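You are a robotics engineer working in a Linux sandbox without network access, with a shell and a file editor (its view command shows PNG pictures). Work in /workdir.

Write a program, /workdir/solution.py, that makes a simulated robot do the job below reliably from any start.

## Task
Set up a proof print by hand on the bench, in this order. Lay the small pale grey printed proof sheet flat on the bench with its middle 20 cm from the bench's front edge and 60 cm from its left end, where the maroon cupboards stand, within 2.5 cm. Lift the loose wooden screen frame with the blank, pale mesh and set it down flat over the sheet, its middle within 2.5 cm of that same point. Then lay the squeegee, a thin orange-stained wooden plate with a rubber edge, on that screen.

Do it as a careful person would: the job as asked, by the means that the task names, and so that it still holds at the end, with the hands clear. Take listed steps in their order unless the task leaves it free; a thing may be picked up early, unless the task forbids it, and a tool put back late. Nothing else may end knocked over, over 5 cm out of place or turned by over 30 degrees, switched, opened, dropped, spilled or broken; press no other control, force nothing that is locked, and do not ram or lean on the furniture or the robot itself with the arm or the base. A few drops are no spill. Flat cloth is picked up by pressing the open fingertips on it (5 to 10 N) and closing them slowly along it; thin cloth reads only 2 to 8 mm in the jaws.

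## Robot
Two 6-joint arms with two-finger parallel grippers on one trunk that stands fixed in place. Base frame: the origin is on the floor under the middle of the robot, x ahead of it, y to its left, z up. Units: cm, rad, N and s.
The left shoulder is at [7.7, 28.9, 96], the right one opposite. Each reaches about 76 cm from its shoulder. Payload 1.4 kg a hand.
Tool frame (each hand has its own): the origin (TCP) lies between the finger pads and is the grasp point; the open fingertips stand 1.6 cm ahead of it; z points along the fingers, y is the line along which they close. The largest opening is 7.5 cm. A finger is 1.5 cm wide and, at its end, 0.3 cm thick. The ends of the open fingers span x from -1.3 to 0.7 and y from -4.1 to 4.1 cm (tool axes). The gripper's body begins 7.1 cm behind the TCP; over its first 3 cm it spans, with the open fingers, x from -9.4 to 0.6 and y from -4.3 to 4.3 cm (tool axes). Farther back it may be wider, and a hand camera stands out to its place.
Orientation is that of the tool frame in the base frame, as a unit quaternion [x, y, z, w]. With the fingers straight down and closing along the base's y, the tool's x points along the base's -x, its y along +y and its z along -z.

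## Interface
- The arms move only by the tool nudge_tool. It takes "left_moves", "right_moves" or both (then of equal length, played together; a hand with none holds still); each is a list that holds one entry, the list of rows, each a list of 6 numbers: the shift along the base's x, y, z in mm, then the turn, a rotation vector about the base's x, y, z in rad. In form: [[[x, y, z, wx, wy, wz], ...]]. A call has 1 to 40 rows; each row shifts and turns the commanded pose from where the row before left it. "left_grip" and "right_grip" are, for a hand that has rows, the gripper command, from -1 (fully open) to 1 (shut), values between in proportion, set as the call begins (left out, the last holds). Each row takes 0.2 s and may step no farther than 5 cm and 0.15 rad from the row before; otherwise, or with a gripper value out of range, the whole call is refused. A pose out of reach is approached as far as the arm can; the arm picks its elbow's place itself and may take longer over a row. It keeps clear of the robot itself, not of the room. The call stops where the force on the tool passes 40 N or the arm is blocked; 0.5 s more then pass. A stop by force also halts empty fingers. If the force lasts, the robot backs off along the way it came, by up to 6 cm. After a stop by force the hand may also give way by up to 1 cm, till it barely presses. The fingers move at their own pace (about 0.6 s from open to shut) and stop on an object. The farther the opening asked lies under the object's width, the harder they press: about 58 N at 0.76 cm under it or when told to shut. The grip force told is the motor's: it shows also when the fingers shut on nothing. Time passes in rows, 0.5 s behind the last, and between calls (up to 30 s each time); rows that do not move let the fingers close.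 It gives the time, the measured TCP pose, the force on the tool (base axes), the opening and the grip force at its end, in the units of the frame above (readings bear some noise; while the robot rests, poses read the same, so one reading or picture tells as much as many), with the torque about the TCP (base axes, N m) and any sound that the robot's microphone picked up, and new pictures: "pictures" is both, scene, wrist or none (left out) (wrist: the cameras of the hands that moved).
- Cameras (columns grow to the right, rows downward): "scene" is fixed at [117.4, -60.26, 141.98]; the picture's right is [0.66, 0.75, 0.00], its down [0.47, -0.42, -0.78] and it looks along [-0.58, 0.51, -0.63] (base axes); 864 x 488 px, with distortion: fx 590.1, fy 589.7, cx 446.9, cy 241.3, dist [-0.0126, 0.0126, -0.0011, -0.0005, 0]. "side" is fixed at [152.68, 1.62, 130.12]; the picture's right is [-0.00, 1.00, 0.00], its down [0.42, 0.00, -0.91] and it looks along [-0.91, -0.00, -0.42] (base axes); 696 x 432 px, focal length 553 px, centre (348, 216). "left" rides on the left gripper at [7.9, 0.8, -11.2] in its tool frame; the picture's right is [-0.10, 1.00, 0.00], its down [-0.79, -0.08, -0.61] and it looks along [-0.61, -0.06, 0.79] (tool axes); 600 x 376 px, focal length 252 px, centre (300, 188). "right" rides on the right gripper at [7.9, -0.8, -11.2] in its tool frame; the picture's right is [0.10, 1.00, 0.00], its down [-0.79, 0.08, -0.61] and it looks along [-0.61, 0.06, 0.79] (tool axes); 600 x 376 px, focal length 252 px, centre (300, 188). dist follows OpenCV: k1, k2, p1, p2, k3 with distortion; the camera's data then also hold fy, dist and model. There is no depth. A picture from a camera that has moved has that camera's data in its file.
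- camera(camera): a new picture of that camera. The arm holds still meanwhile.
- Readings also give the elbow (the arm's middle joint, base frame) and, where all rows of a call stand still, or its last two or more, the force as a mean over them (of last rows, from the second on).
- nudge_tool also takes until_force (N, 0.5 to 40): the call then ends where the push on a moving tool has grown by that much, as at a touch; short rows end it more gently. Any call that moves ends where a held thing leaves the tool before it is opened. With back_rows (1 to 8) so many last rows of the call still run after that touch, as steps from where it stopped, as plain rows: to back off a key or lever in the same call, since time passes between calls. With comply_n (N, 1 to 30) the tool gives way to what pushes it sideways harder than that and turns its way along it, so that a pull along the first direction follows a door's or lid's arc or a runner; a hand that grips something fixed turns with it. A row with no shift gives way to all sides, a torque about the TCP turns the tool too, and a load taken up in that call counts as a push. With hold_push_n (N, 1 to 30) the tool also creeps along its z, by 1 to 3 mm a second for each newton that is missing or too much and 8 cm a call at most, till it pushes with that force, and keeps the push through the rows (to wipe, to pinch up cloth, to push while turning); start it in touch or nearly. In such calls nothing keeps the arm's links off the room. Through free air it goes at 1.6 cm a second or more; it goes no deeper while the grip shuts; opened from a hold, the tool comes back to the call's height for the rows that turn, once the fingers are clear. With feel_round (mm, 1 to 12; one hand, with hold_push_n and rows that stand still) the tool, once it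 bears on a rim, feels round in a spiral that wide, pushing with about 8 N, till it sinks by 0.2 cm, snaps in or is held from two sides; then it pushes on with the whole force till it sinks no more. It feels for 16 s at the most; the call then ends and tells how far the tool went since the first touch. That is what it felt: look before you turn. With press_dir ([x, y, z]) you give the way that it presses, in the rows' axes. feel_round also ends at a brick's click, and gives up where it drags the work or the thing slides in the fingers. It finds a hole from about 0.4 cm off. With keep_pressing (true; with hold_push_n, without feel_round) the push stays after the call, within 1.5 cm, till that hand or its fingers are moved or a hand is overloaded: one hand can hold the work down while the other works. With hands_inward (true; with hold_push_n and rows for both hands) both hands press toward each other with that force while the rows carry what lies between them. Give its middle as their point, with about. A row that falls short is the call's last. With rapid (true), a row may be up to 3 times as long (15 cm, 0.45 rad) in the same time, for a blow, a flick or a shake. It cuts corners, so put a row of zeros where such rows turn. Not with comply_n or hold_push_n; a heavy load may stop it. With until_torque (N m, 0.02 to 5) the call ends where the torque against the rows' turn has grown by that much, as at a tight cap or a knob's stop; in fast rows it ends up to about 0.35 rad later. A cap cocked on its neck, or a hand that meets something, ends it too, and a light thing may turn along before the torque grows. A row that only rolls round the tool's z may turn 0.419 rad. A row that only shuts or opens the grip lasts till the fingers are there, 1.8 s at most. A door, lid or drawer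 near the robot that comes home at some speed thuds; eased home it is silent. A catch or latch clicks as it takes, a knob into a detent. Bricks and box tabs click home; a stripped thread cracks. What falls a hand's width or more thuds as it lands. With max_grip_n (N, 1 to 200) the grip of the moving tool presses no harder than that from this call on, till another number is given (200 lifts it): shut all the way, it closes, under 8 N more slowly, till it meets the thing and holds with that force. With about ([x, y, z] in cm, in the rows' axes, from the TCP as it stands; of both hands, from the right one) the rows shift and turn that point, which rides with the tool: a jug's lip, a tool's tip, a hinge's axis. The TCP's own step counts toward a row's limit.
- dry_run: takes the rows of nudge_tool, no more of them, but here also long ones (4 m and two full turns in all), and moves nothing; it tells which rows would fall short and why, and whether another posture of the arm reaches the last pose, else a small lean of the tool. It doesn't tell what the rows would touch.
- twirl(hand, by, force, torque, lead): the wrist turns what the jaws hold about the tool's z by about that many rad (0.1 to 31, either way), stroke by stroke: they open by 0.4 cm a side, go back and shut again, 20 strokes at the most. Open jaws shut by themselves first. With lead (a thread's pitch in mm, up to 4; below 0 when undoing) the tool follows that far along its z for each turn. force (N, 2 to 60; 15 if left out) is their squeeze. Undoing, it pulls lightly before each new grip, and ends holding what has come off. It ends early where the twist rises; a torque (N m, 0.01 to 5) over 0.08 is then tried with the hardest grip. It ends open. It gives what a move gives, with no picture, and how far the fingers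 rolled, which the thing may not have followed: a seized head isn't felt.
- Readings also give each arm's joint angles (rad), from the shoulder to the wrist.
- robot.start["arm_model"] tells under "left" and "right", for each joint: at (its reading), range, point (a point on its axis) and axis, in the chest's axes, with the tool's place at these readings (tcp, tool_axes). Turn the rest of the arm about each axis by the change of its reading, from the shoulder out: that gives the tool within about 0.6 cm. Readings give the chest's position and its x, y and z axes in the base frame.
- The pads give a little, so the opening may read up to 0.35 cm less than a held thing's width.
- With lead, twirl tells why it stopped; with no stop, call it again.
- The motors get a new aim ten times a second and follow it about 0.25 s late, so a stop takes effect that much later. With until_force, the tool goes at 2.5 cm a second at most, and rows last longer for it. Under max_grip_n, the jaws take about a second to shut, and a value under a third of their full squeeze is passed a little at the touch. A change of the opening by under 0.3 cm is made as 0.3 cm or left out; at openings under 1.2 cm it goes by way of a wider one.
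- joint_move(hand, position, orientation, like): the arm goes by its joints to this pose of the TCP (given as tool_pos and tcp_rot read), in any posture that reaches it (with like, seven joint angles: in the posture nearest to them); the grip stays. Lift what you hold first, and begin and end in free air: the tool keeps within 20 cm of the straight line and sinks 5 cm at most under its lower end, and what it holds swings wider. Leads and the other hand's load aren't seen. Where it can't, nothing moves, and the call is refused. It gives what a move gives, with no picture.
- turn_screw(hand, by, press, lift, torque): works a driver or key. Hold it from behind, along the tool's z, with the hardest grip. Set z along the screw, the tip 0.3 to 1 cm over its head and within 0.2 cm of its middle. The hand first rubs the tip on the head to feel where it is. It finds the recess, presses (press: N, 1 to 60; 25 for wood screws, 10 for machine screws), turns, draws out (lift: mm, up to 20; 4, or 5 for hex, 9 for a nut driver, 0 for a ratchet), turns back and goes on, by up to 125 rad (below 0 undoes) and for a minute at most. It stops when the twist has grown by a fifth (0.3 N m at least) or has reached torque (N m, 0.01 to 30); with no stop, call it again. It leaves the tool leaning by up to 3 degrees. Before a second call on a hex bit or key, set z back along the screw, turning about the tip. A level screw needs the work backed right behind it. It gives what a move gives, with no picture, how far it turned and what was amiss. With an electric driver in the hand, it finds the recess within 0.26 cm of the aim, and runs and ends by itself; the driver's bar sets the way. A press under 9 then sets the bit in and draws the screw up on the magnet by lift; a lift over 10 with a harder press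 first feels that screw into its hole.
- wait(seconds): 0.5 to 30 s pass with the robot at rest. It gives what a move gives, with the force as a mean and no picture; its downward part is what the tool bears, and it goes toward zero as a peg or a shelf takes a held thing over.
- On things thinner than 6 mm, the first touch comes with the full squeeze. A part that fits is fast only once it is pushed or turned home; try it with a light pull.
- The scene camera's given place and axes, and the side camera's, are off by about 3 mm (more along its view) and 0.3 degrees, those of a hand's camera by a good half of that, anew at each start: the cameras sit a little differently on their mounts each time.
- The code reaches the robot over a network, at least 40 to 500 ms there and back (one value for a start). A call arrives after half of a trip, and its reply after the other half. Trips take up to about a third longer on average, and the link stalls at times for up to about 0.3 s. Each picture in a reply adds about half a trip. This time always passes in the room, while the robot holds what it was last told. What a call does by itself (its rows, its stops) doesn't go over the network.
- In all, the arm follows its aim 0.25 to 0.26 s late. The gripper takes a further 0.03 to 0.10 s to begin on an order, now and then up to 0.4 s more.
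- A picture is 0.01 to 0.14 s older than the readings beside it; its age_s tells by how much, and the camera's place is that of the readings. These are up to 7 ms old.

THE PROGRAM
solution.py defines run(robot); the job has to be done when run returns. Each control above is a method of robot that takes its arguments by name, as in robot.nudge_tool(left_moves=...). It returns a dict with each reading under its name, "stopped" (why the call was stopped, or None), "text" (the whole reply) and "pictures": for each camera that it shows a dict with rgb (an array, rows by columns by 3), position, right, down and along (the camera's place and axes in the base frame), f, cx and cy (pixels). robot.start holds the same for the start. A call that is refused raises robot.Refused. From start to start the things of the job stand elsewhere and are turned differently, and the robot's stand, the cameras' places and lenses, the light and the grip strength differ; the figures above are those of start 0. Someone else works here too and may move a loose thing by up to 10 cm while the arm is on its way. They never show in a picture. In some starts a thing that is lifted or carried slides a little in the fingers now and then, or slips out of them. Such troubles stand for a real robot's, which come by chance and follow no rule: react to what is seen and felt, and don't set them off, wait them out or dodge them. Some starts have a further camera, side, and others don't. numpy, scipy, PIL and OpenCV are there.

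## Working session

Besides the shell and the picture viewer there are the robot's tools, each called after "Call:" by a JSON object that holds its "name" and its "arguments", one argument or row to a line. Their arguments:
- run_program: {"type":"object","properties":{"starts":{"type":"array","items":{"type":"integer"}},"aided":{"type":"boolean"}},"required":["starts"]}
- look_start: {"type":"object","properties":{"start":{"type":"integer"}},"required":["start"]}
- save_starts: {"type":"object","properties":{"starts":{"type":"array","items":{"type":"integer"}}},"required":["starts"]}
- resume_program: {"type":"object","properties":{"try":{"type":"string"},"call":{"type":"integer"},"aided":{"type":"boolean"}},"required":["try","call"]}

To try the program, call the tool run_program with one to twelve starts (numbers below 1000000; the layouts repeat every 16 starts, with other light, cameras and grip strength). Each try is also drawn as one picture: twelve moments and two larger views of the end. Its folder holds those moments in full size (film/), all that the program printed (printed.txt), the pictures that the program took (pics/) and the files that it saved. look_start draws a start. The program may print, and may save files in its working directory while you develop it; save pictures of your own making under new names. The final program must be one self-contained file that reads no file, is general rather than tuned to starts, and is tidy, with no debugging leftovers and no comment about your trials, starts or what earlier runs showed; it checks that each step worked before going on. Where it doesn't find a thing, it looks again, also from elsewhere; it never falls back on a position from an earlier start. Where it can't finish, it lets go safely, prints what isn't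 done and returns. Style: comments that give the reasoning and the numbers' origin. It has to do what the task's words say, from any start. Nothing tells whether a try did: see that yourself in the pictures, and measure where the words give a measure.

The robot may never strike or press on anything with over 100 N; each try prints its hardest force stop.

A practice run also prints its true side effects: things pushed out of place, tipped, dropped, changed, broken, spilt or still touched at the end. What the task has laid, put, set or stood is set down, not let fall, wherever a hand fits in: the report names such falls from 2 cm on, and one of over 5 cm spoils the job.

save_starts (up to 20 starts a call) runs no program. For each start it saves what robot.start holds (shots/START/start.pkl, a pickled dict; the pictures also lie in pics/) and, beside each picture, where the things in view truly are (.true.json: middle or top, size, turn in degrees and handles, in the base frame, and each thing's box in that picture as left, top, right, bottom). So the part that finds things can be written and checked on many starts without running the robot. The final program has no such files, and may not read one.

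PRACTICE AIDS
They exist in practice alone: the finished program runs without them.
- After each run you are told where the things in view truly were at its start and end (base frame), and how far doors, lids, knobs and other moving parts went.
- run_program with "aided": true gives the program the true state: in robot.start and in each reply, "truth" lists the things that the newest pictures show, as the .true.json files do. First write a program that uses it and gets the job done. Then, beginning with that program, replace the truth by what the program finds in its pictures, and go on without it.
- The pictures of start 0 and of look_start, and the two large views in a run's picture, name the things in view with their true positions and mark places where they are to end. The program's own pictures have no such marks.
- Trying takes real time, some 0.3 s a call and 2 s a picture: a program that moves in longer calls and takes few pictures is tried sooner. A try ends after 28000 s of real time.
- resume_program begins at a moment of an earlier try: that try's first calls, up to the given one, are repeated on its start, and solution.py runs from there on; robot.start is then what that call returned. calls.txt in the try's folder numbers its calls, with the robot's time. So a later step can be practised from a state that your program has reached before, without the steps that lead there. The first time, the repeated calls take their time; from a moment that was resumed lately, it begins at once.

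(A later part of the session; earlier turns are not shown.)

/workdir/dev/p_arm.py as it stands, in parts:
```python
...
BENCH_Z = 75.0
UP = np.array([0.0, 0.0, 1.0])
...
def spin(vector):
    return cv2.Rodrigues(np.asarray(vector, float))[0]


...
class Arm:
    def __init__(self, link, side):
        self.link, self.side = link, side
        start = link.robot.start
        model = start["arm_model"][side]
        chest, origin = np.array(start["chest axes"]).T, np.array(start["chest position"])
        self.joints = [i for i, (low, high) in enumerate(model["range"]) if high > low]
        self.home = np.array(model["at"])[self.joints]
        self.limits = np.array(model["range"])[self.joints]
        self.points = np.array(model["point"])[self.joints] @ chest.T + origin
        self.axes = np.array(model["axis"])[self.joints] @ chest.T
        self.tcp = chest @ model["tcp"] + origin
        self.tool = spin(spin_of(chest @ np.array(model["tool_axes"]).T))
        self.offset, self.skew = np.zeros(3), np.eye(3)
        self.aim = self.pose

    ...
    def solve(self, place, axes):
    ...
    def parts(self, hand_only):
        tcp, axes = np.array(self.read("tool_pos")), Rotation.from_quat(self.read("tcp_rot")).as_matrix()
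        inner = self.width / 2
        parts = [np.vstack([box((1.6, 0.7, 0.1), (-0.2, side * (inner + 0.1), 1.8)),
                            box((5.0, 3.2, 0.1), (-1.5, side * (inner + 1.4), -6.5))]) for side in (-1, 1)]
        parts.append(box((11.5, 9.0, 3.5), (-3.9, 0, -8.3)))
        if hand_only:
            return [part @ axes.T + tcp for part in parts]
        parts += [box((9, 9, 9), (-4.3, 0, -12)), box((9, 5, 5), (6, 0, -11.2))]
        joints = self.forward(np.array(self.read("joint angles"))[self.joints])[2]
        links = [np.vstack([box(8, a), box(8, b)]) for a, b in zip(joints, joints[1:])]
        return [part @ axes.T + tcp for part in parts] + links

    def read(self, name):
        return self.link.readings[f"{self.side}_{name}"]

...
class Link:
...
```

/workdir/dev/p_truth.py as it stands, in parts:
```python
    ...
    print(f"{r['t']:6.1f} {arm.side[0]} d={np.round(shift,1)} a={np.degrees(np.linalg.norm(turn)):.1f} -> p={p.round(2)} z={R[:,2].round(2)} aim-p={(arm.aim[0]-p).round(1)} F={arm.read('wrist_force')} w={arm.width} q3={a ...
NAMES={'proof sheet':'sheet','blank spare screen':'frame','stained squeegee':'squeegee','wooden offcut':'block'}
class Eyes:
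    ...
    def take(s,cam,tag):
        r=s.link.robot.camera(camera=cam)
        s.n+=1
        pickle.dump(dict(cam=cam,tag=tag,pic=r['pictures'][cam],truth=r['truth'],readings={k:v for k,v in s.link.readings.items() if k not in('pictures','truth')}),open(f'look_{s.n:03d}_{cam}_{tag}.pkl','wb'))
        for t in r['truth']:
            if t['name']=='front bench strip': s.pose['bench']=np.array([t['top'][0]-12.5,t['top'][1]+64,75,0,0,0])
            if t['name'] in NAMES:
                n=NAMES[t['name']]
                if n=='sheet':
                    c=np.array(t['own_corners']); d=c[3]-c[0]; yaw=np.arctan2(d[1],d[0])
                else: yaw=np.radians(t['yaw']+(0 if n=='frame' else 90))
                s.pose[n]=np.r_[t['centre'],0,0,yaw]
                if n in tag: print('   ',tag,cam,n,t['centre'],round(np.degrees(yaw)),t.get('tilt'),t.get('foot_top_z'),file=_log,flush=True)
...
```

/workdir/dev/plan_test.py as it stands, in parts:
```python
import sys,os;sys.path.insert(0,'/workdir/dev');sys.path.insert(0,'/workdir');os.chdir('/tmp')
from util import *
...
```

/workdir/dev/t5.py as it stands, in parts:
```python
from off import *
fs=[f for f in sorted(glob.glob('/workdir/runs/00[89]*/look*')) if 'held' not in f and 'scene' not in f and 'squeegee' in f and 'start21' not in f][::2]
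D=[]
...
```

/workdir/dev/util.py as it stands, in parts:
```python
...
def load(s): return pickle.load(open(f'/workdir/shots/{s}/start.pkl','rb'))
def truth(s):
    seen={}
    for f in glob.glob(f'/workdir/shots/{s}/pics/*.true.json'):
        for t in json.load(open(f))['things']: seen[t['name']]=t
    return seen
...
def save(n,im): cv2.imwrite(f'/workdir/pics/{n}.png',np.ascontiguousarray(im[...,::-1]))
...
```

```bash
cd /workdir/dev; cat > p_see.py <<'E'


SHEET = np.array([14.0, 8.8, 0.1])
FRAME = np.array([36.0, 26.0, 3.2])
BAR = 3.0
MESH = 0.25
SQUEEGEE = np.array([8.9, 9.2, 1.7])
BLOCK = np.array([11.0, 12.5, 4.0])
SIZES = {"frame": FRAME, "sheet": SHEET, "block": BLOCK, "squeegee": SQUEEGEE}


def box(size, middle=(0, 0, 0)):
    return np.array(list(product((-0.5, 0.5), repeat=3))) * size + middle


def placed(pose, points):
    return points @ spin(pose[3:]).T + pose[:3]


def within(pose, points):
    return (points - pose[:3]) @ spin(pose[3:])


def lies_over(point, pose, size, margin=0.0):
    return (np.abs(within(pose, point[:3])[:2]) < size[:2] / 2 - margin).all()


class Shape:
    def __init__(self, parts, tone, spacing, fill=()):
        self.tone, samples = tone, []
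        hulls = [ConvexHull(corners) for corners in parts]
        self.planes = [hull.equations for hull in hulls]
        for hull in hulls:
            for face, others in enumerate(hull.neighbors):
                for other in others[others > face]:
                    first, second = hull.equations[[face, other], :3]
                    a, b = hull.points[np.intersect1d(hull.simplices[face], hull.simplices[other])]
                    count = int(np.linalg.norm(b - a) / spacing) if first @ second < 0.9999 else 0
                    for point in a + np.outer((np.arange(count) + 0.5) / count, b - a):
                        if not any(self.holds(point + side * (first - second)) for side in (-0.05, 0.05)):
                            samples.append((point, (b - a) / np.linalg.norm(b - a), first, second))
        self.samples = np.array(samples)
        self.planes += [ConvexHull(corners).equations for corners in fill]

    def holds(self, point):
        return any((planes @ np.r_[point, 1] < 0).all() for planes in self.planes)

    def edges(self, eye, creases):
        point, along, first, second = self.samples.transpose(1, 0, 2)
        ray = point - eye
        faces = ((ray * first).sum(1) < 0).astype(int) + ((ray * second).sum(1) < 0)
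        out = np.cross(ray, along)
        out *= (np.sign((out * (first + second)).sum(1)) / np.linalg.norm(out, axis=1))[:, None]
        if creases:
            sharp = (faces == 2) & (np.abs((first * second).sum(1)) < 0.1) & (np.abs(along[:, 2]) < 0.1)
            keep = ((faces == 1) | sharp) & ~self.blocks(eye, point, 0.99)
        else:
            keep = (faces == 1) & ~self.blocks(eye, point + 0.3 * out, 2.0)
        return point[keep], along[keep], out[keep]

    def blocks(self, eye, points, farthest):
        hit = np.zeros(len(points), bool)
        for planes in self.planes:
            rate = (points - eye) @ planes[:, :3].T + 1e-9
            when = -(planes[:, :3] @ eye + planes[:, 3]) / rate
            enter, leave = np.where(rate < 0, when, 0).max(1), np.where(rate > 0, when, farthest).min(1)
            hit |= (enter < leave) & (enter < farthest)
        return hit


class Outline:
    def __init__(self, corners, tone, spacing):
        self.tone, samples = tone, []
        for a, b in zip(np.array(corners, float), np.array(corners[1:], float)):
            count, along = int(np.linalg.norm(b - a) / spacing), (b - a) / np.linalg.norm(b - a)
            samples += [(a + (b - a) * (i + 0.5) / count, along, np.cross(along, UP)) for i in range(count)]
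        self.samples = np.array(samples)

    def edges(self, eye, creases):
        return self.samples.transpose(1, 0, 2)

    def blocks(self, eye, points, farthest):
        return np.zeros(len(points), bool)


class BenchCorner(Outline):
    def edges(self, eye, creases):
        point, along, out = super().edges(eye, creases)
        keep = np.where(out[:, 1] > 0.5, eye[1] < 0, eye[0] < 0)
        return point[keep], along[keep], out[keep]


def squeegee_corners():
    section = [(-4.45, 4.3, 0.6), (-4.2, 4.6, 0.6), (-4.2, 4.3, 0.85), (2.0, 4.6, 0.6), (2.0, 4.3, 0.85),
               (3.7, 4.6, 0.35), (3.7, 4.3, 0.6), (4.45, 4.5, 0.25)]
    return np.array([(x, y * side, z * face) for x, y, z in section for side in (-1, 1) for face in (-1, 1)])


def frame_bars():
    length, width, height = FRAME - (0, 0, MESH)
    long_bars = [box((length, BAR, height), (0, side * (width - BAR) / 2, MESH / 2)) for side in (-1, 1)]
    short_bars = [box((BAR, width, height), (side * (length - BAR) / 2, 0, MESH / 2)) for side in (-1, 1)]
    return long_bars + short_bars


SHAPES = {
    "frame": Shape(frame_bars(), "wood", 1.2, fill=[box((*FRAME[:2], 0.05), (0, 0, MESH - FRAME[2] / 2))]),
    "sheet": Outline(np.array([(1, 1, 0), (-1, 1, 0), (-1, -1, 0), (1, -1, 0), (1, 1, 0)]) * SHEET / 2, "pale", 0.6),
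    "block": Shape([box(BLOCK)], "brown", 0.8),
    "squeegee": Shape([squeegee_corners()], "orange", 0.5),
    "bench": BenchCorner([(45, 0, 0), (0, 0, 0), (0, -120, 0)], "grey", 1.5),
}


def ramp(image, low, high):
    return np.clip((image - low) / (high - low), 0, 1)


def bench_grid(pitch, height, xs, ys):
    x, y = np.meshgrid(np.arange(*xs, pitch), np.arange(*ys, pitch), indexing="ij")
    return np.stack([x, y, np.full_like(x, height)], axis=-1)


class View:
    def __init__(self, picture, arms, own, fix):
        self.picture, self.own = picture, own
        self.axes = np.array([picture[key] for key in ("right", "down", "along")], float)
        self.place = np.array(picture["position"], float)
        self.pivot = np.array(own.read("tool_pos")) if own else self.place
        self.fix = np.zeros(6)
        self.free = self.clear_of(arms)
        self.fix = fix.copy()
        colour = cv2.GaussianBlur(np.asarray(picture["rgb"], np.float32), (0, 0), 0.8) + 10
        red, green, blue = np.log(colour / self.bench_colour(colour)).astype(np.float32).transpose(2, 0, 1)
        self.colour = np.dstack([green, 2 * (red - green), 2 * (blue - green)])
        self.tones = {
            "bright": ramp(green, 0.2, 0.55),
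            "pale": ramp(blue, 0.15, 0.7) * ramp(red - blue, 0.3, 0.1),
            "wood": np.maximum(ramp(green, 0.1, 0.6), ramp(red - blue, 0.1, 0.5)),
            "orange": ramp(red + green - 2 * blue, 0.6, 1.2),
            "warm": ramp(red - green, 0.06, 0.18) * ramp(green, 0.6, 0.4),
            "brown": np.maximum(ramp(red - green, 0.03, 0.2), ramp(green, -0.2, -1.0)),
            "grey": ramp(red - green, 0.5, 0.1) * ramp(green, -0.8, 0.0),
        }

    def eye(self):
        return self.pivot + spin(self.fix[3:]) @ (self.place - self.pivot) + self.fix[:3]

    def pixels(self, points):
        seen = ((points - self.pivot - self.fix[:3]) @ spin(self.fix[3:]) + self.pivot - self.place) @ self.axes.T
        depth = np.maximum(seen[..., 2], 1e-3)
        x, y = np.clip(seen[..., 0] / depth, -3, 3), np.clip(seen[..., 1] / depth, -3, 3)
        picture = self.picture
        if picture.get("dist") is not None:
            k1, k2, p1, p2, k3 = picture["dist"]
            square = np.minimum(x * x + y * y, 2.5)
            radial = 1 + square * (k1 + square * (k2 + square * k3))
            x, y = (x * radial + 2 * p1 * x * y + p2 * (square + 2 * x * x),
                    y * radial + 2 * p2 * x * y + p1 * (square + 2 * y * y))
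        return np.stack([picture["f"] * x + picture["cx"] - 0.5,
                         picture.get("fy", picture["f"]) * y + picture["cy"] - 0.5], axis=-1)

    @staticmethod
    def sample(image, pixels):
        pixels = pixels.astype(np.float32)
        return cv2.remap(image, pixels[..., 0], pixels[..., 1], cv2.INTER_LINEAR)

    def clear_of(self, arms):
        free = np.ones(self.picture["rgb"].shape[:2], np.float32)
        for arm in arms:
            for part in arm.parts(hand_only=arm is self.own):
                part = part[(part - self.place) @ self.axes[2] > 1]
                if len(part) > 2:
                    cv2.fillConvexPoly(free, cv2.convexHull(self.pixels(part).astype(np.int32)), 0)
        return cv2.erode(free, np.ones((5, 5)), borderType=cv2.BORDER_CONSTANT, borderValue=0)

    def bench_colour(self, colour):
        pixels = self.pixels(bench_grid(1.0, BENCH_Z, (45, 85), (-45, 70)))
        colours = self.sample(colour, pixels)[self.sample(self.free, pixels) > 0.99]
        if len(colours) < 50:
            colours = colour.reshape(-1, 3)
        tint = np.log(colours[:, 0] / colours[:, 2])
        return np.median(colours[tint <= np.quantile(tint, 0.4)], axis=0)

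    def search(self, tone, height, regions, yaws, xs=(28, 88), ys=(-55, 90)):
        grid = bench_grid(CELL, height, xs, ys)
        pixels = self.pixels(grid)
        free = self.sample(self.free, pixels)
        layers = np.dstack([self.sample(self.tones[tone], pixels) * free, free])
        cells = bench_grid(CELL, 0, (-32 * CELL, 32.5 * CELL), (-32 * CELL, 32.5 * CELL))
        best = -np.inf, None
        for yaw in yaws:
            x, y, _ = (cells @ spin(UP * yaw)).transpose(2, 0, 1)
            score = np.inf
            for inside, outside in regions(x, y):
                inner, outer = (cv2.filter2D(layers, -1, mask / mask.sum(), borderType=cv2.BORDER_CONSTANT)
                                for mask in (inside, outside))
                contrast = inner[..., 0] / (inner[..., 1] + 0.1) - (outer[..., 0] + 0.1) / (outer[..., 1] + 0.1)
                score = contrast if score is np.inf else (score + contrast) / 2
            cell = np.unravel_index(score.argmax(), score.shape)
            if score[cell] > best[0]:
                best = score[cell], np.r_[grid[cell], 0, 0, yaw]
        return best


CELL = 0.75
FINE = 6


def match_edges(view, name, poses, reach):
    shape, pose, eye, fine = SHAPES[name], poses[name], view.eye(), reach <= FINE
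    local, along, out = shape.edges(within(pose, eye), creases=fine)
    points, along, out = placed(pose, local), along @ spin(pose[3:]).T, out @ spin(pose[3:]).T
    keep = np.ones(len(points), bool)
    for other, at in poses.items():
        if other != name:
            keep &= ~SHAPES[other].blocks(within(at, eye), within(at, points + 0.2 * out), 0.999)
    pixels = view.pixels(points)
    if keep.any():
        keep &= view.sample(view.free, pixels[None])[0] > 0.99
    if not keep.any():
        return None
    local, points, pixels = local[keep], points[keep], pixels[keep]
    tangent = view.pixels(points + 0.1 * along[keep]) - pixels
    tangent /= np.linalg.norm(tangent, axis=1)[:, None] + 1e-9
    normal = tangent[:, ::-1] * (1, -1)
    normal *= np.sign(((view.pixels(points + 0.1 * out[keep]) - pixels) * normal).sum(1))[:, None]
    offsets = np.arange(-reach - 3, reach + 4)
    line = pixels[:, None] + offsets[:, None] * normal[:, None]
    image = view.colour if fine else view.tones[shape.tone]
    profile = sum(view.sample(image, line + side * tangent[:, None]) for side in (-1.5, 0, 1.5)) / 3
    free = view.sample(view.free, line)
    drop = (profile[:, :-4] + profile[:, 1:-3] - profile[:, 3:-1] - profile[:, 4:]) / 2
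    if fine:
        drop = np.linalg.norm(drop, axis=2)
    middle = drop[:, 1:-1]
    peak = (middle >= drop[:, :-2]) & (middle >= drop[:, 2:]) & (np.minimum(free[:, 1:-5], free[:, 5:-1]) > 0.99)
    best = (peak * np.clip(middle, 0, 0.4 if fine else 1) / (1 + (offsets[3:-3] / (reach + 1)) ** 2)).argmax(1)
    rows = np.arange(len(best))
    before, top, after = (drop[rows, best + k] for k in range(3))
    found = peak[rows, best] & (top > 0.15)
    offset = best - reach + np.clip(0.5 * (before - after) / np.minimum(before - 2 * top + after, -1e-6), -0.5, 0.5)
    return local[found], (pixels + offset[:, None] * normal)[found], normal[found], offset[found], len(points)


def fit(views, poses, loose, reaches=(36, 24, 14, 8, 6, 4, 3)):
    values = {key: (poses[key] if isinstance(key, str) else key.fix) for key in loose}
    keys = list(loose)
    prior = np.concatenate([values[key] if isinstance(key, str) else np.zeros(6) for key in keys])
    weight = 1 / np.concatenate([loose[key] for key in keys]) ** 2
    for reach in reaches:
        matches = []
        for view, name in product(views, poses):
            span = reach if view.own or reach <= FINE else FINE + 1 + reach // 6
            match = match_edges(view, name, poses, span)
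            if match:
                matches.append((view, name, span, *match))
        terms = []
        for view, name, span, local, pixels, normals, _, _ in matches:
            def misses():
                return ((view.pixels(placed(poses[name], local)) - pixels) * normals).sum(1)
            miss = misses()
            jacobian = np.zeros((len(miss), len(prior)))
            for key in {view, name} & set(keys):
                for i in range(6):
                    values[key][i] += 1e-4
                    jacobian[:, 6 * keys.index(key) + i] = (misses() - miss) / 1e-4
                    values[key][i] -= 1e-4
            terms.append((miss, jacobian, np.full(len(miss), max(1.0, span / 4))))
        if not terms:
            break
        miss, jacobian, scale = (np.concatenate(parts) for parts in zip(*terms))
        drift, step = np.concatenate([values[key] for key in keys]) - prior, np.zeros(len(prior))
        for _ in range(6):
            trusted = jacobian.T / (1 + ((miss + jacobian @ step) / scale) ** 2) / (1.5 * scale) ** 2
            step = np.linalg.solve(trusted @ jacobian + np.diag(weight), -trusted @ miss - weight * drift)
        for key, change in zip(keys, step.reshape(-1, 6)):
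            values[key] += change
    support = {name: np.zeros((len(views), 2)) for name in poses}
    for view, name, *_, offsets, count in matches:
        support[name][views.index(view)] = (np.abs(offsets) < 1.5).sum(), count
    return support


FIXED_CAMERA = np.array([0.4, 0.4, 0.4, 0.006, 0.006, 0.006])
HAND_CAMERA = np.array([0.5, 0.5, 0.5, 0.06, 0.06, 0.06])
LYING = np.array([1.5, 1.5, 1e-3, 1e-4, 1e-4, 0.1])
HELD = np.array([1.5, 1.5, 1.5, 0.1, 0.1, 0.1])


def rectangle(size):
    def regions(x, y):
        beyond = np.maximum(np.abs(x) - size[0] / 2, np.abs(y) - size[1] / 2)
        return [(beyond < 0, (beyond > 0.4) & (beyond < 2.4))]
    return regions


def corner(x, y):
    front, end = (y < 0) & (y > -22), (x > 0) & (x < 22)
    return [(front & (x > 0) & (x < 4), front & (x < 0) & (x > -2)), (end & (y < 0) & (y > -4), end & (y > 0) & (y < 2))]


def find(view, name, poses):
    half_turn, quarter_turn = np.radians(np.arange(-90, 90, 10)), np.radians(np.arange(-40, 45, 10))
    if name == "bench":
        return [view.search("grey", BENCH_Z, corner, np.radians(np.arange(-8, 9, 2)), (25, 75), (20, 105))]
    tone = {"frame": "bright", "sheet": "pale", "block": "warm", "squeegee": "orange"}[name]
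    size, found = SIZES[name], []
    for floor in (BENCH_Z, BENCH_Z + BLOCK[2]) if name == "squeegee" else (BENCH_Z,):
        score, pose = view.search(tone, floor + 0.85 * size[2], rectangle(size), quarter_turn if name == "squeegee" else half_turn)
        pose[2] = floor + size[2] / 2
        found.append((score, pose))
    return found
E
cat > off.py <<'E'
import sys,os,pickle,glob,time;sys.path.insert(0,'/workdir/dev')
from util import load,save,truth
exec(open('/workdir/dev/p_arm.py').read()); exec(open('/workdir/dev/p_see.py').read())
if os.path.exists('/workdir/dev/p_eyes.py'): exec(open('/workdir/dev/p_eyes.py').read())
np.set_printoptions(suppress=True,precision=2,linewidth=200)
NAMES={'proof sheet':'sheet','blank spare screen':'frame','stained squeegee':'squeegee','wooden offcut':'block'}
def tposes(tr):
    P={}
    for t in tr:
        if t['name']=='front bench strip': P['bench']=np.array([t['top'][0]-12.5,t['top'][1]+64,75,0,0,0.])
        if t['name'] in NAMES:
            n=NAMES[t['name']]
            if n=='sheet':
                c=np.array(t['own_corners']); d=c[3]-c[0]; yaw=np.arctan2(d[1],d[0])
            else: yaw=np.radians(t['yaw']+(0 if n=='frame' else 90))
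            P[n]=np.r_[t['centre'],0,0,yaw]
    return P
class FakeRobot: pass
_r=FakeRobot();_r.start=load(0);LINK=Link(_r);ARMS={s:Arm(LINK,s) for s in('left','right')}
def mkview(f):
    d=pickle.load(open(f,'rb'));LINK.readings=d['readings']
    return View(d['pic'],list(ARMS.values()),ARMS.get(d['cam']),np.zeros(6)),tposes(d['truth']),d
def overlay(v,poses,k=1):
    im=v.picture['rgb'].copy();im[v.free<.5]=im[v.free<.5]*0.6+np.array([0,0,80]);im=cv2.resize(im,None,fx=k,fy=k,interpolation=cv2.INTER_CUBIC)
    for n in poses:
        m=match_edges(v,n,poses,4)
        l,_,_=SHAPES[n].edges(within(poses[n],v.eye()),True)
        if len(l):
            for p in v.pixels(placed(poses[n],l)): cv2.circle(im,tuple(((p+.5)*k).astype(int).tolist()),1,(0,255,255),-1)
        if m:
            for p in m[1]: cv2.circle(im,tuple(((p+.5)*k).astype(int).tolist()),1,(255,0,255),-1)
    return im
E
cat > t6.py <<'E'
from off import *
def rep(tag,v,P,names):
    out=[];t=time.time()
    for n in names:
        r=find(v,n,P)[-1]
        out.append(f"{n[:2]} {r[0]:.2f} "+(f"e{np.linalg.norm(r[1][:2]-P[n][:2]):4.1f}" if n in P else ' --  '))
    print(tag.ljust(22),' | '.join(out),round(time.time()-t,1))
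N=['frame','sheet','block','squeegee']
for s in range(16):
    st=load(s);LINK.readings=st;v=View(st['pictures']['scene'],list(ARMS.values()),None,np.zeros(6))
    rep(f'shot{s}',v,tposes(truth(s).values()),N)
for run in sorted(glob.glob('/workdir/runs/00[89]*')):
    fs=sorted(glob.glob(run+'/look*survey*'));P={}
    for f in fs: P.update(mkview(f)[1])
    for f in fs:
        v,_,d=mkview(f);rep(run[-7:]+' '+d['cam'],v,P,N+['bench']*(d['cam']=='left'))
E
python3 t6.py
```

```text
shot0                  fr 0.60 e 2.0 | sh 0.45 e 2.0 | bl 0.43  --   | sq 0.68 e 1.0 0.3
shot1                  fr 0.48 e 1.0 | sh 0.54 e 1.1 | bl 0.56  --   | sq 0.75 e 0.3 0.3
shot2                  fr 0.46 e 0.7 | sh 0.50 e 0.7 | bl 0.58 e 2.3 | sq 0.77 e 1.4 0.3
shot3                  fr 0.57 e 0.1 | sh 0.66 e 0.5 | bl 0.49  --   | sq 0.74 e 1.4 0.3
shot4                  fr 0.46 e 0.1 | sh 0.53 e57.3 | bl 0.59 e 2.8 | sq 0.69 e 1.2 0.3
shot5                  fr 0.51 e 1.3 | sh 0.54 e54.7 | bl 0.52 e 3.8 | sq 0.70 e 1.6 0.3
shot6                  fr 0.62 e 0.6 | sh 0.71 e 1.0 | bl 0.46 e 0.4 | sq 0.75 e 1.9 0.3
shot7                  fr 0.55 e 0.4 | sh 0.68 e 1.2 | bl 0.46 e64.6 | sq 0.71 e 3.3 0.3
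shot8                  fr 0.63 e 0.8 | sh 0.59 e 0.8 | bl 0.59 e 0.8 | sq 0.74 e 2.1 0.3
shot9                  fr 0.47 e 0.6 | sh 0.57 e 0.8 | bl 0.58  --   | sq 0.75 e 0.7 0.3
shot10                 fr 0.49 e 1.5 | sh 0.69 e 0.5 | bl 0.59 e 3.5 | sq 0.71 e 1.2 0.3
shot11                 fr 0.46 e 0.7 | sh 0.65 e 1.0 | bl 0.56 e 3.5 | sq 0.75 e 1.9 0.3
shot12                 fr 0.36 e 1.3 | sh 0.44 e 1.0 | bl 0.57 e 0.7 | sq 0.79 e 0.6 0.3
shot13                 fr 0.45 e 0.5 | sh 0.67 e 0.6 | bl 0.59 e 3.5 | sq 0.74 e 0.6 0.3
shot14                 fr 0.49 e 0.7 | sh 0.68 e 0.2 | bl 0.60 e 2.8 | sq 0.72 e 1.2 0.3
shot15                 fr 0.57 e 0.5 | sh 0.38 e 0.6 | bl 0.59 e 3.8 | sq 0.75 e 1.4 0.3
_start0 scene          fr 0.58 e 2.0 | sh 0.56 e 2.0 | bl 0.43 e 6.1 | sq 0.68 e 1.0 0.3
_start0 left           fr 0.27 e 5.9 | sh 0.50 e 0.2 | bl 0.65 e 3.5 | sq 0.59 e 2.9 | be 0.51 e 3.6 0.3
_start0 right          fr 0.48 e 2.4 | sh 0.59 e 2.9 | bl 0.39 e 2.2 | sq 0.46 e 4.1 0.3
start12 scene          fr 0.06 e17.6 | sh 0.65 e 1.0 | bl 0.58 e 0.6 | sq 0.79 e 0.6 0.3
start12 left           fr 0.31 e 2.5 | sh 0.68 e 2.5 | bl 0.53 e 0.4 | sq 0.60 e 1.2 | be 0.46 e40.8 0.3
start12 right          fr 0.51 e 5.4 | sh 0.53 e 3.3 | bl 0.35 e75.0 | sq 0.11 e66.3 0.3
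_start2 scene          fr 0.49 e 0.7 | sh 0.70 e 0.6 | bl 0.58 e 2.3 | sq 0.76 e 1.4 0.3
_start2 left           fr 0.41 e 2.7 | sh 0.72 e 2.2 | bl 0.74 e 4.2 | sq 0.67 e 3.3 | be 0.53 e 4.6 0.3
_start2 right          fr 0.46 e 1.6 | sh 0.72 e 2.1 | bl 0.55 e 7.3 | sq 0.61 e 4.8 0.3
start17 scene          fr 0.56 e 1.0 | sh 0.70 e 0.6 | bl 0.55 e 2.0 | sq 0.80 e 1.0 0.3
start17 left           fr 0.34 e 2.8 | sh 0.64 e 1.0 | bl 0.65 e 2.5 | sq 0.66 e 2.7 | be 0.50 e 2.3 0.3
start17 right          fr 0.48 e 2.1 | sh 0.69 e 2.7 | bl 0.46 e 2.6 | sq 0.03 e55.7 0.3
start19 scene          fr 0.60 e 0.8 | sh 0.71 e 0.2 | bl 0.51 e 1.1 | sq 0.77 e 0.5 0.3
start19 left           fr 0.04 e55.8 | sh 0.68 e 0.2 | bl 0.52 e 0.8 | sq 0.51 e 2.2 | be 0.52 e 3.9 0.3
start19 right          fr 0.45 e 2.3 | sh 0.62 e 5.5 | bl 0.55 e11.9 | sq 0.73 e 9.3 0.3
start21 scene          fr 0.59 e 0.8 | sh 0.56 e 0.6 | bl 0.48 e 2.5 | sq 0.77 e 0.6 0.3
start21 left           fr 0.25 e 7.4 | sh 0.62 e 4.5 | bl 0.51 e 3.6 | sq 0.50 e 5.9 | be 0.53 e 6.2 0.3
start21 right          fr 0.41 e 2.1 | sh 0.60 e 1.0 | bl 0.50 e 5.6 | sq 0.65 e 2.8 0.3
start22 scene          fr 0.56 e 1.2 | sh 0.65 e 0.7 | bl 0.56 e 2.8 | sq 0.76 e 0.4 0.3
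start22 left           fr 0.36 e 2.5 | sh 0.65 e 2.5 | bl 0.58 e 2.0 | sq 0.70 e 1.5 | be 0.29 e39.8 0.3
start22 right          fr 0.55 e 0.5 | sh 0.63 e 7.0 | bl 0.43 e 5.8 | sq 0.50 e 9.7 0.3
start23 scene          fr 0.61 e 0.4 | sh 0.75 e 0.2 | bl 0.53 e 1.5 | sq 0.73 e 0.6 0.3
start23 left           fr 0.10 e 2.8 | sh 0.74 e 2.0 | bl 0.65 e 1.9 | sq 0.66 e 1.5 | be 0.31 e10.4 0.3
start23 right          fr 0.54 e 5.1 | sh 0.75 e 4.0 | bl 0.54 e 8.0 | sq 0.65 e 5.4 0.3
start24 scene          fr 0.42 e 1.1 | sh 0.57 e 1.5 | bl 0.55 e 3.8 | sq 0.68 e 2.1 0.3
start24 left           fr 0.12 e 9.5 | sh 0.71 e 1.8 | bl 0.54 e 1.7 | sq 0.59 e 1.0 | be 0.56 e 4.0 0.3
start24 right          fr 0.45 e 2.1 | sh 0.67 e 2.3 | bl 0.49 e 1.7 | sq 0.60 e 1.0 0.3
start25 scene          fr 0.42 e 2.3 | sh 0.64 e 0.8 | bl 0.59 e 3.1 | sq 0.73 e 0.8 0.3
start25 left           fr 0.24 e 3.0 | sh 0.70 e 0.8 | bl 0.51 e 2.2 | sq 0.59 e 0.3 | be 0.56 e 2.3 0.3
start25 right          fr 0.53 e 2.6 | sh 0.66 e 4.5 | bl 0.53 e10.7 | sq 0.76 e 8.2 0.3
start26 scene          fr 0.60 e 0.8 | sh 0.71 e 1.2 | bl 0.56 e 1.5 | sq 0.74 e 1.1 0.3
start26 left           fr 0.02 e62.0 | sh 0.64 e 2.0 | bl 0.67 e 3.3 | sq 0.67 e 2.7 | be 0.26 e 8.8 0.3
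start26 right          fr 0.48 e 1.8 | sh 0.63 e 4.8 | bl 0.47 e 2.5 | sq 0.09 e61.5 0.3
```

```bash
cd /workdir/dev; cat > t7.py <<'E'
from off import *
ims=[]
for run in sorted(glob.glob('/workdir/runs/00[89]*')):
    fs=sorted(glob.glob(run+'/look*survey*'));P={}
    for f in fs: P.update(mkview(f)[1])
    v,_,d=mkview(fs[1]);B=P.pop('bench');fit([v],P,{v:HAND_CAMERA})
    g=bench_grid(.25,75,(20,80),(-5,100))[::-1,::-1];px=v.pixels(g)
    im=v.sample(v.picture['rgb'],px).astype(float);im=np.clip(255*(im/255)**.7,0,255).astype(np.uint8)
    cv2.circle(im,(int((100-B[1])*4),int((80-B[0])*4)),3,(0,255,0),1);cv2.putText(im,run[-7:],(5,15),0,.5,(0,255,255))
    ims.append(im)
ims.append(ims[0]*0)
save('m1',np.vstack([np.hstack(ims[i:i+4]) for i in(0,4,8)]))
E
python3 t7.py
```

```text
(no output)
```

View /workdir/pics/m1.png

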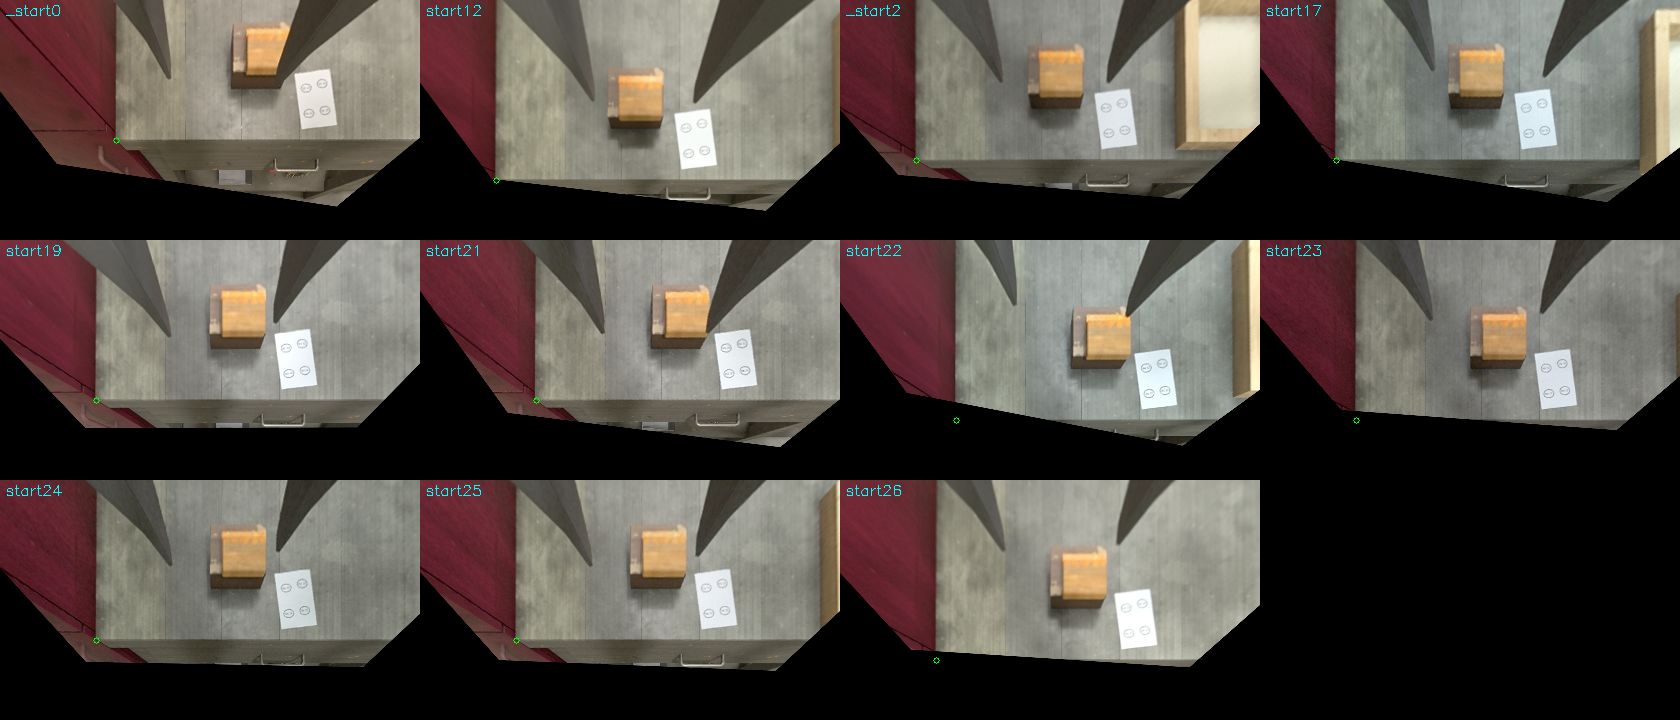

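```bash
cd /workdir/dev; cat > t7.py <<'E'
from off import *
ims=[]
for run in sorted(glob.glob('/workdir/runs/00[89]*')):
    fs=sorted(glob.glob(run+'/look*survey*'));P={}
    for f in fs: P.update(mkview(f)[1])
    B=P.pop('bench')
    for k in (1,2,0):
      v,_,d=mkview(fs[k]);fit([v],P,{v:HAND_CAMERA if k else FIXED_CAMERA})
      g=bench_grid(1,75,(B[0]-11.5,B[0]+8),(B[1]-50,B[1]-5) if k==1 else (-40,10) if k else (-40,60));px=v.pixels(g)
      L=v.sample(v.colour,px)[...,0];F=v.sample(v.free,px)>.99
      print(run[-7:],d['cam'][0],' '.join(f'{np.median(l[f])*10:3.0f}' if f.sum()>5 else '  .' for l,f in zip(L,F)))
E
python3 t7.py
```

```text
_start0 l  -6  -6  -7  -9  -7  -9  -9  -9  -9  -8  -8  -7  -1  -1  -1  -1  -0  -0  -0  -1
_start0 r  -7  -6  -6  -6  -6  -7  -7  -7  -7  -7  -8  -7  -2  -0  -0   4   4   4   2   4
_start0 s  -1  -1  -1  -1  -1  -1  -1  -1  -1   0   0   0  -1  -1  -1  -1  -1  -1  -0  -0
start12 l   .   .   .   .   .   .   .  -7  -9  -7  -6  -6  -2  -2  -2  -2  -1  -1  -1  -1
start12 r   .   .   .   .   .   .  -7  -9 -10  -6  -6  -6   0  -1  -2  -3  -0   6   6   6
start12 s  -3  -4  -5  -7  -8  -8  -7 -10  -8  -6  -6  -5  -1  -1  -2  -1  -0   0  -1  -1
_start2 l   .   .   .   .  -8  -1  -7  -6  -7  -6  -6  -5  -1  -1  -1  -1  -1  -1  -1  -1
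_start2 r   .  -7  -8 -10 -11  -9  -7  -7  -7  -7  -6  -6  -2  -2  -1  -0   1   1   1   1
_start2 s  -0  -0  -0  -0  -0  -0  -0  -0  -0  -0  -0  -0   1   1   0  -1  -2  -0  -0   0
start17 l   .   .   .   .   .  -0 -10  -9  -9  -8  -7  -7  -2  -2  -2  -1  -1  -1  -1  -2
start17 r   .   .  -6  -8  -9  -9  -7  -6  -1   2   4   4   4   3   3   4   4   4   4   4
start17 s  -0  -1  -0  -0  -1  -0  -0  -0  -0  -0  -1  -0   0   0   0  -0  -0  -0  -0  -0
start19 l   .   .   .   .   .  -7  -9  -7  -7  -7  -6  -6  -1  -1  -1  -1  -0  -0  -1  -1
start19 r   .  -7  -7  -9  -9  -8  -6  -6  -7  -7  -3   3   4   4   3   2   2   2   2   2
start19 s  -0   0  -0  -0  -0  -0  -0  -0  -1  -1  -1  -1  -0   0   0  -0  -0  -0  -0  -0
start21 l   .   . -10  -8  -9  -4  -7  -7  -7  -6  -6  -5  -0  -0  -0  -1  -1  -0  -0  -0
start21 r  -7  -7  -7  -9  -9  -8  -7  -7  -6  -6  -3   4   4   4   2   2   3   3   3   3
start21 s  -1  -0  -0  -0  -0  -1  -0  -0  -1  -1  -1  -1  -1  -0  -0  -0  -1  -1  -0   0
start22 l   .   .   .   .   .   .   .   .  -8  -7  -6  -5  -0  -0  -0  -0  -0  -0  -0  -1
start22 r   .   .   .  -6  -6  -6  -7  -8 -11  -5  -6  -5   1   1   1  -1  -2  -1   1   6
start22 s  -0  -0  -0  -0  -0  -0  -0  -0  -0  -0  -0  -0   0   0   0   0   0   0  -0  -0
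start23 l   .   .   .   .   .   .   .   .   .   .   .  -5  -0  -1  -1  -1  -1  -0  -1  -1
start23 r   .   .   .   .  -6  -7  -9   4   7   7   6   1   5   5   5   5   5   5   5   5
start23 s  -0   0   0  -0  -0   0   0   0  -0  -0  -0  -0   0   0   0  -0  -0  -0  -0  -0
start24 l   .   .   .   .   .   .  -8  -7  -7  -7  -6  -6  -1  -1  -1  -0  -0  -0  -0  -1
start24 r   .  -7  -7  -9  -9  -9  -7  -7  -7  -7  -7  -7  -3  -0   1   4   4   4   2   2
start24 s  -1  -1  -1  -1  -1  -1  -1  -1  -1  -1  -1  -1  -1  -1  -1  -1  -1  -1  -1  -1
start25 l   .   .   .   .   .   3  -7  -7  -7  -7  -6  -6  -1  -1  -1  -0  -0  -0  -0  -1
start25 r   .  -7  -8  -9 -11  -8  -7  -7  -7  -7  -4   2   5   5   5   3   4   4   4   4
start25 s  -1  -1  -1  -1  -1  -1  -1  -1  -1  -1  -1  -1  -1  -1  -1  -1  -0  -0  -0  -0
start26 l   .   .   .   .   .   .   .   .   .   .   .  -5   0  -1  -1  -1  -1  -1  -1  -1
start26 r   .   .   .   .   .   .  -7  -9 -11  -6  -6  -6  -2   1   3   4   4   2   2   2
start26 s  -1  -1  -1  -1  -1  -2  -2  -2  -2  -2  -2  -2   0   0   0  -0  -0  -0   0   0
```

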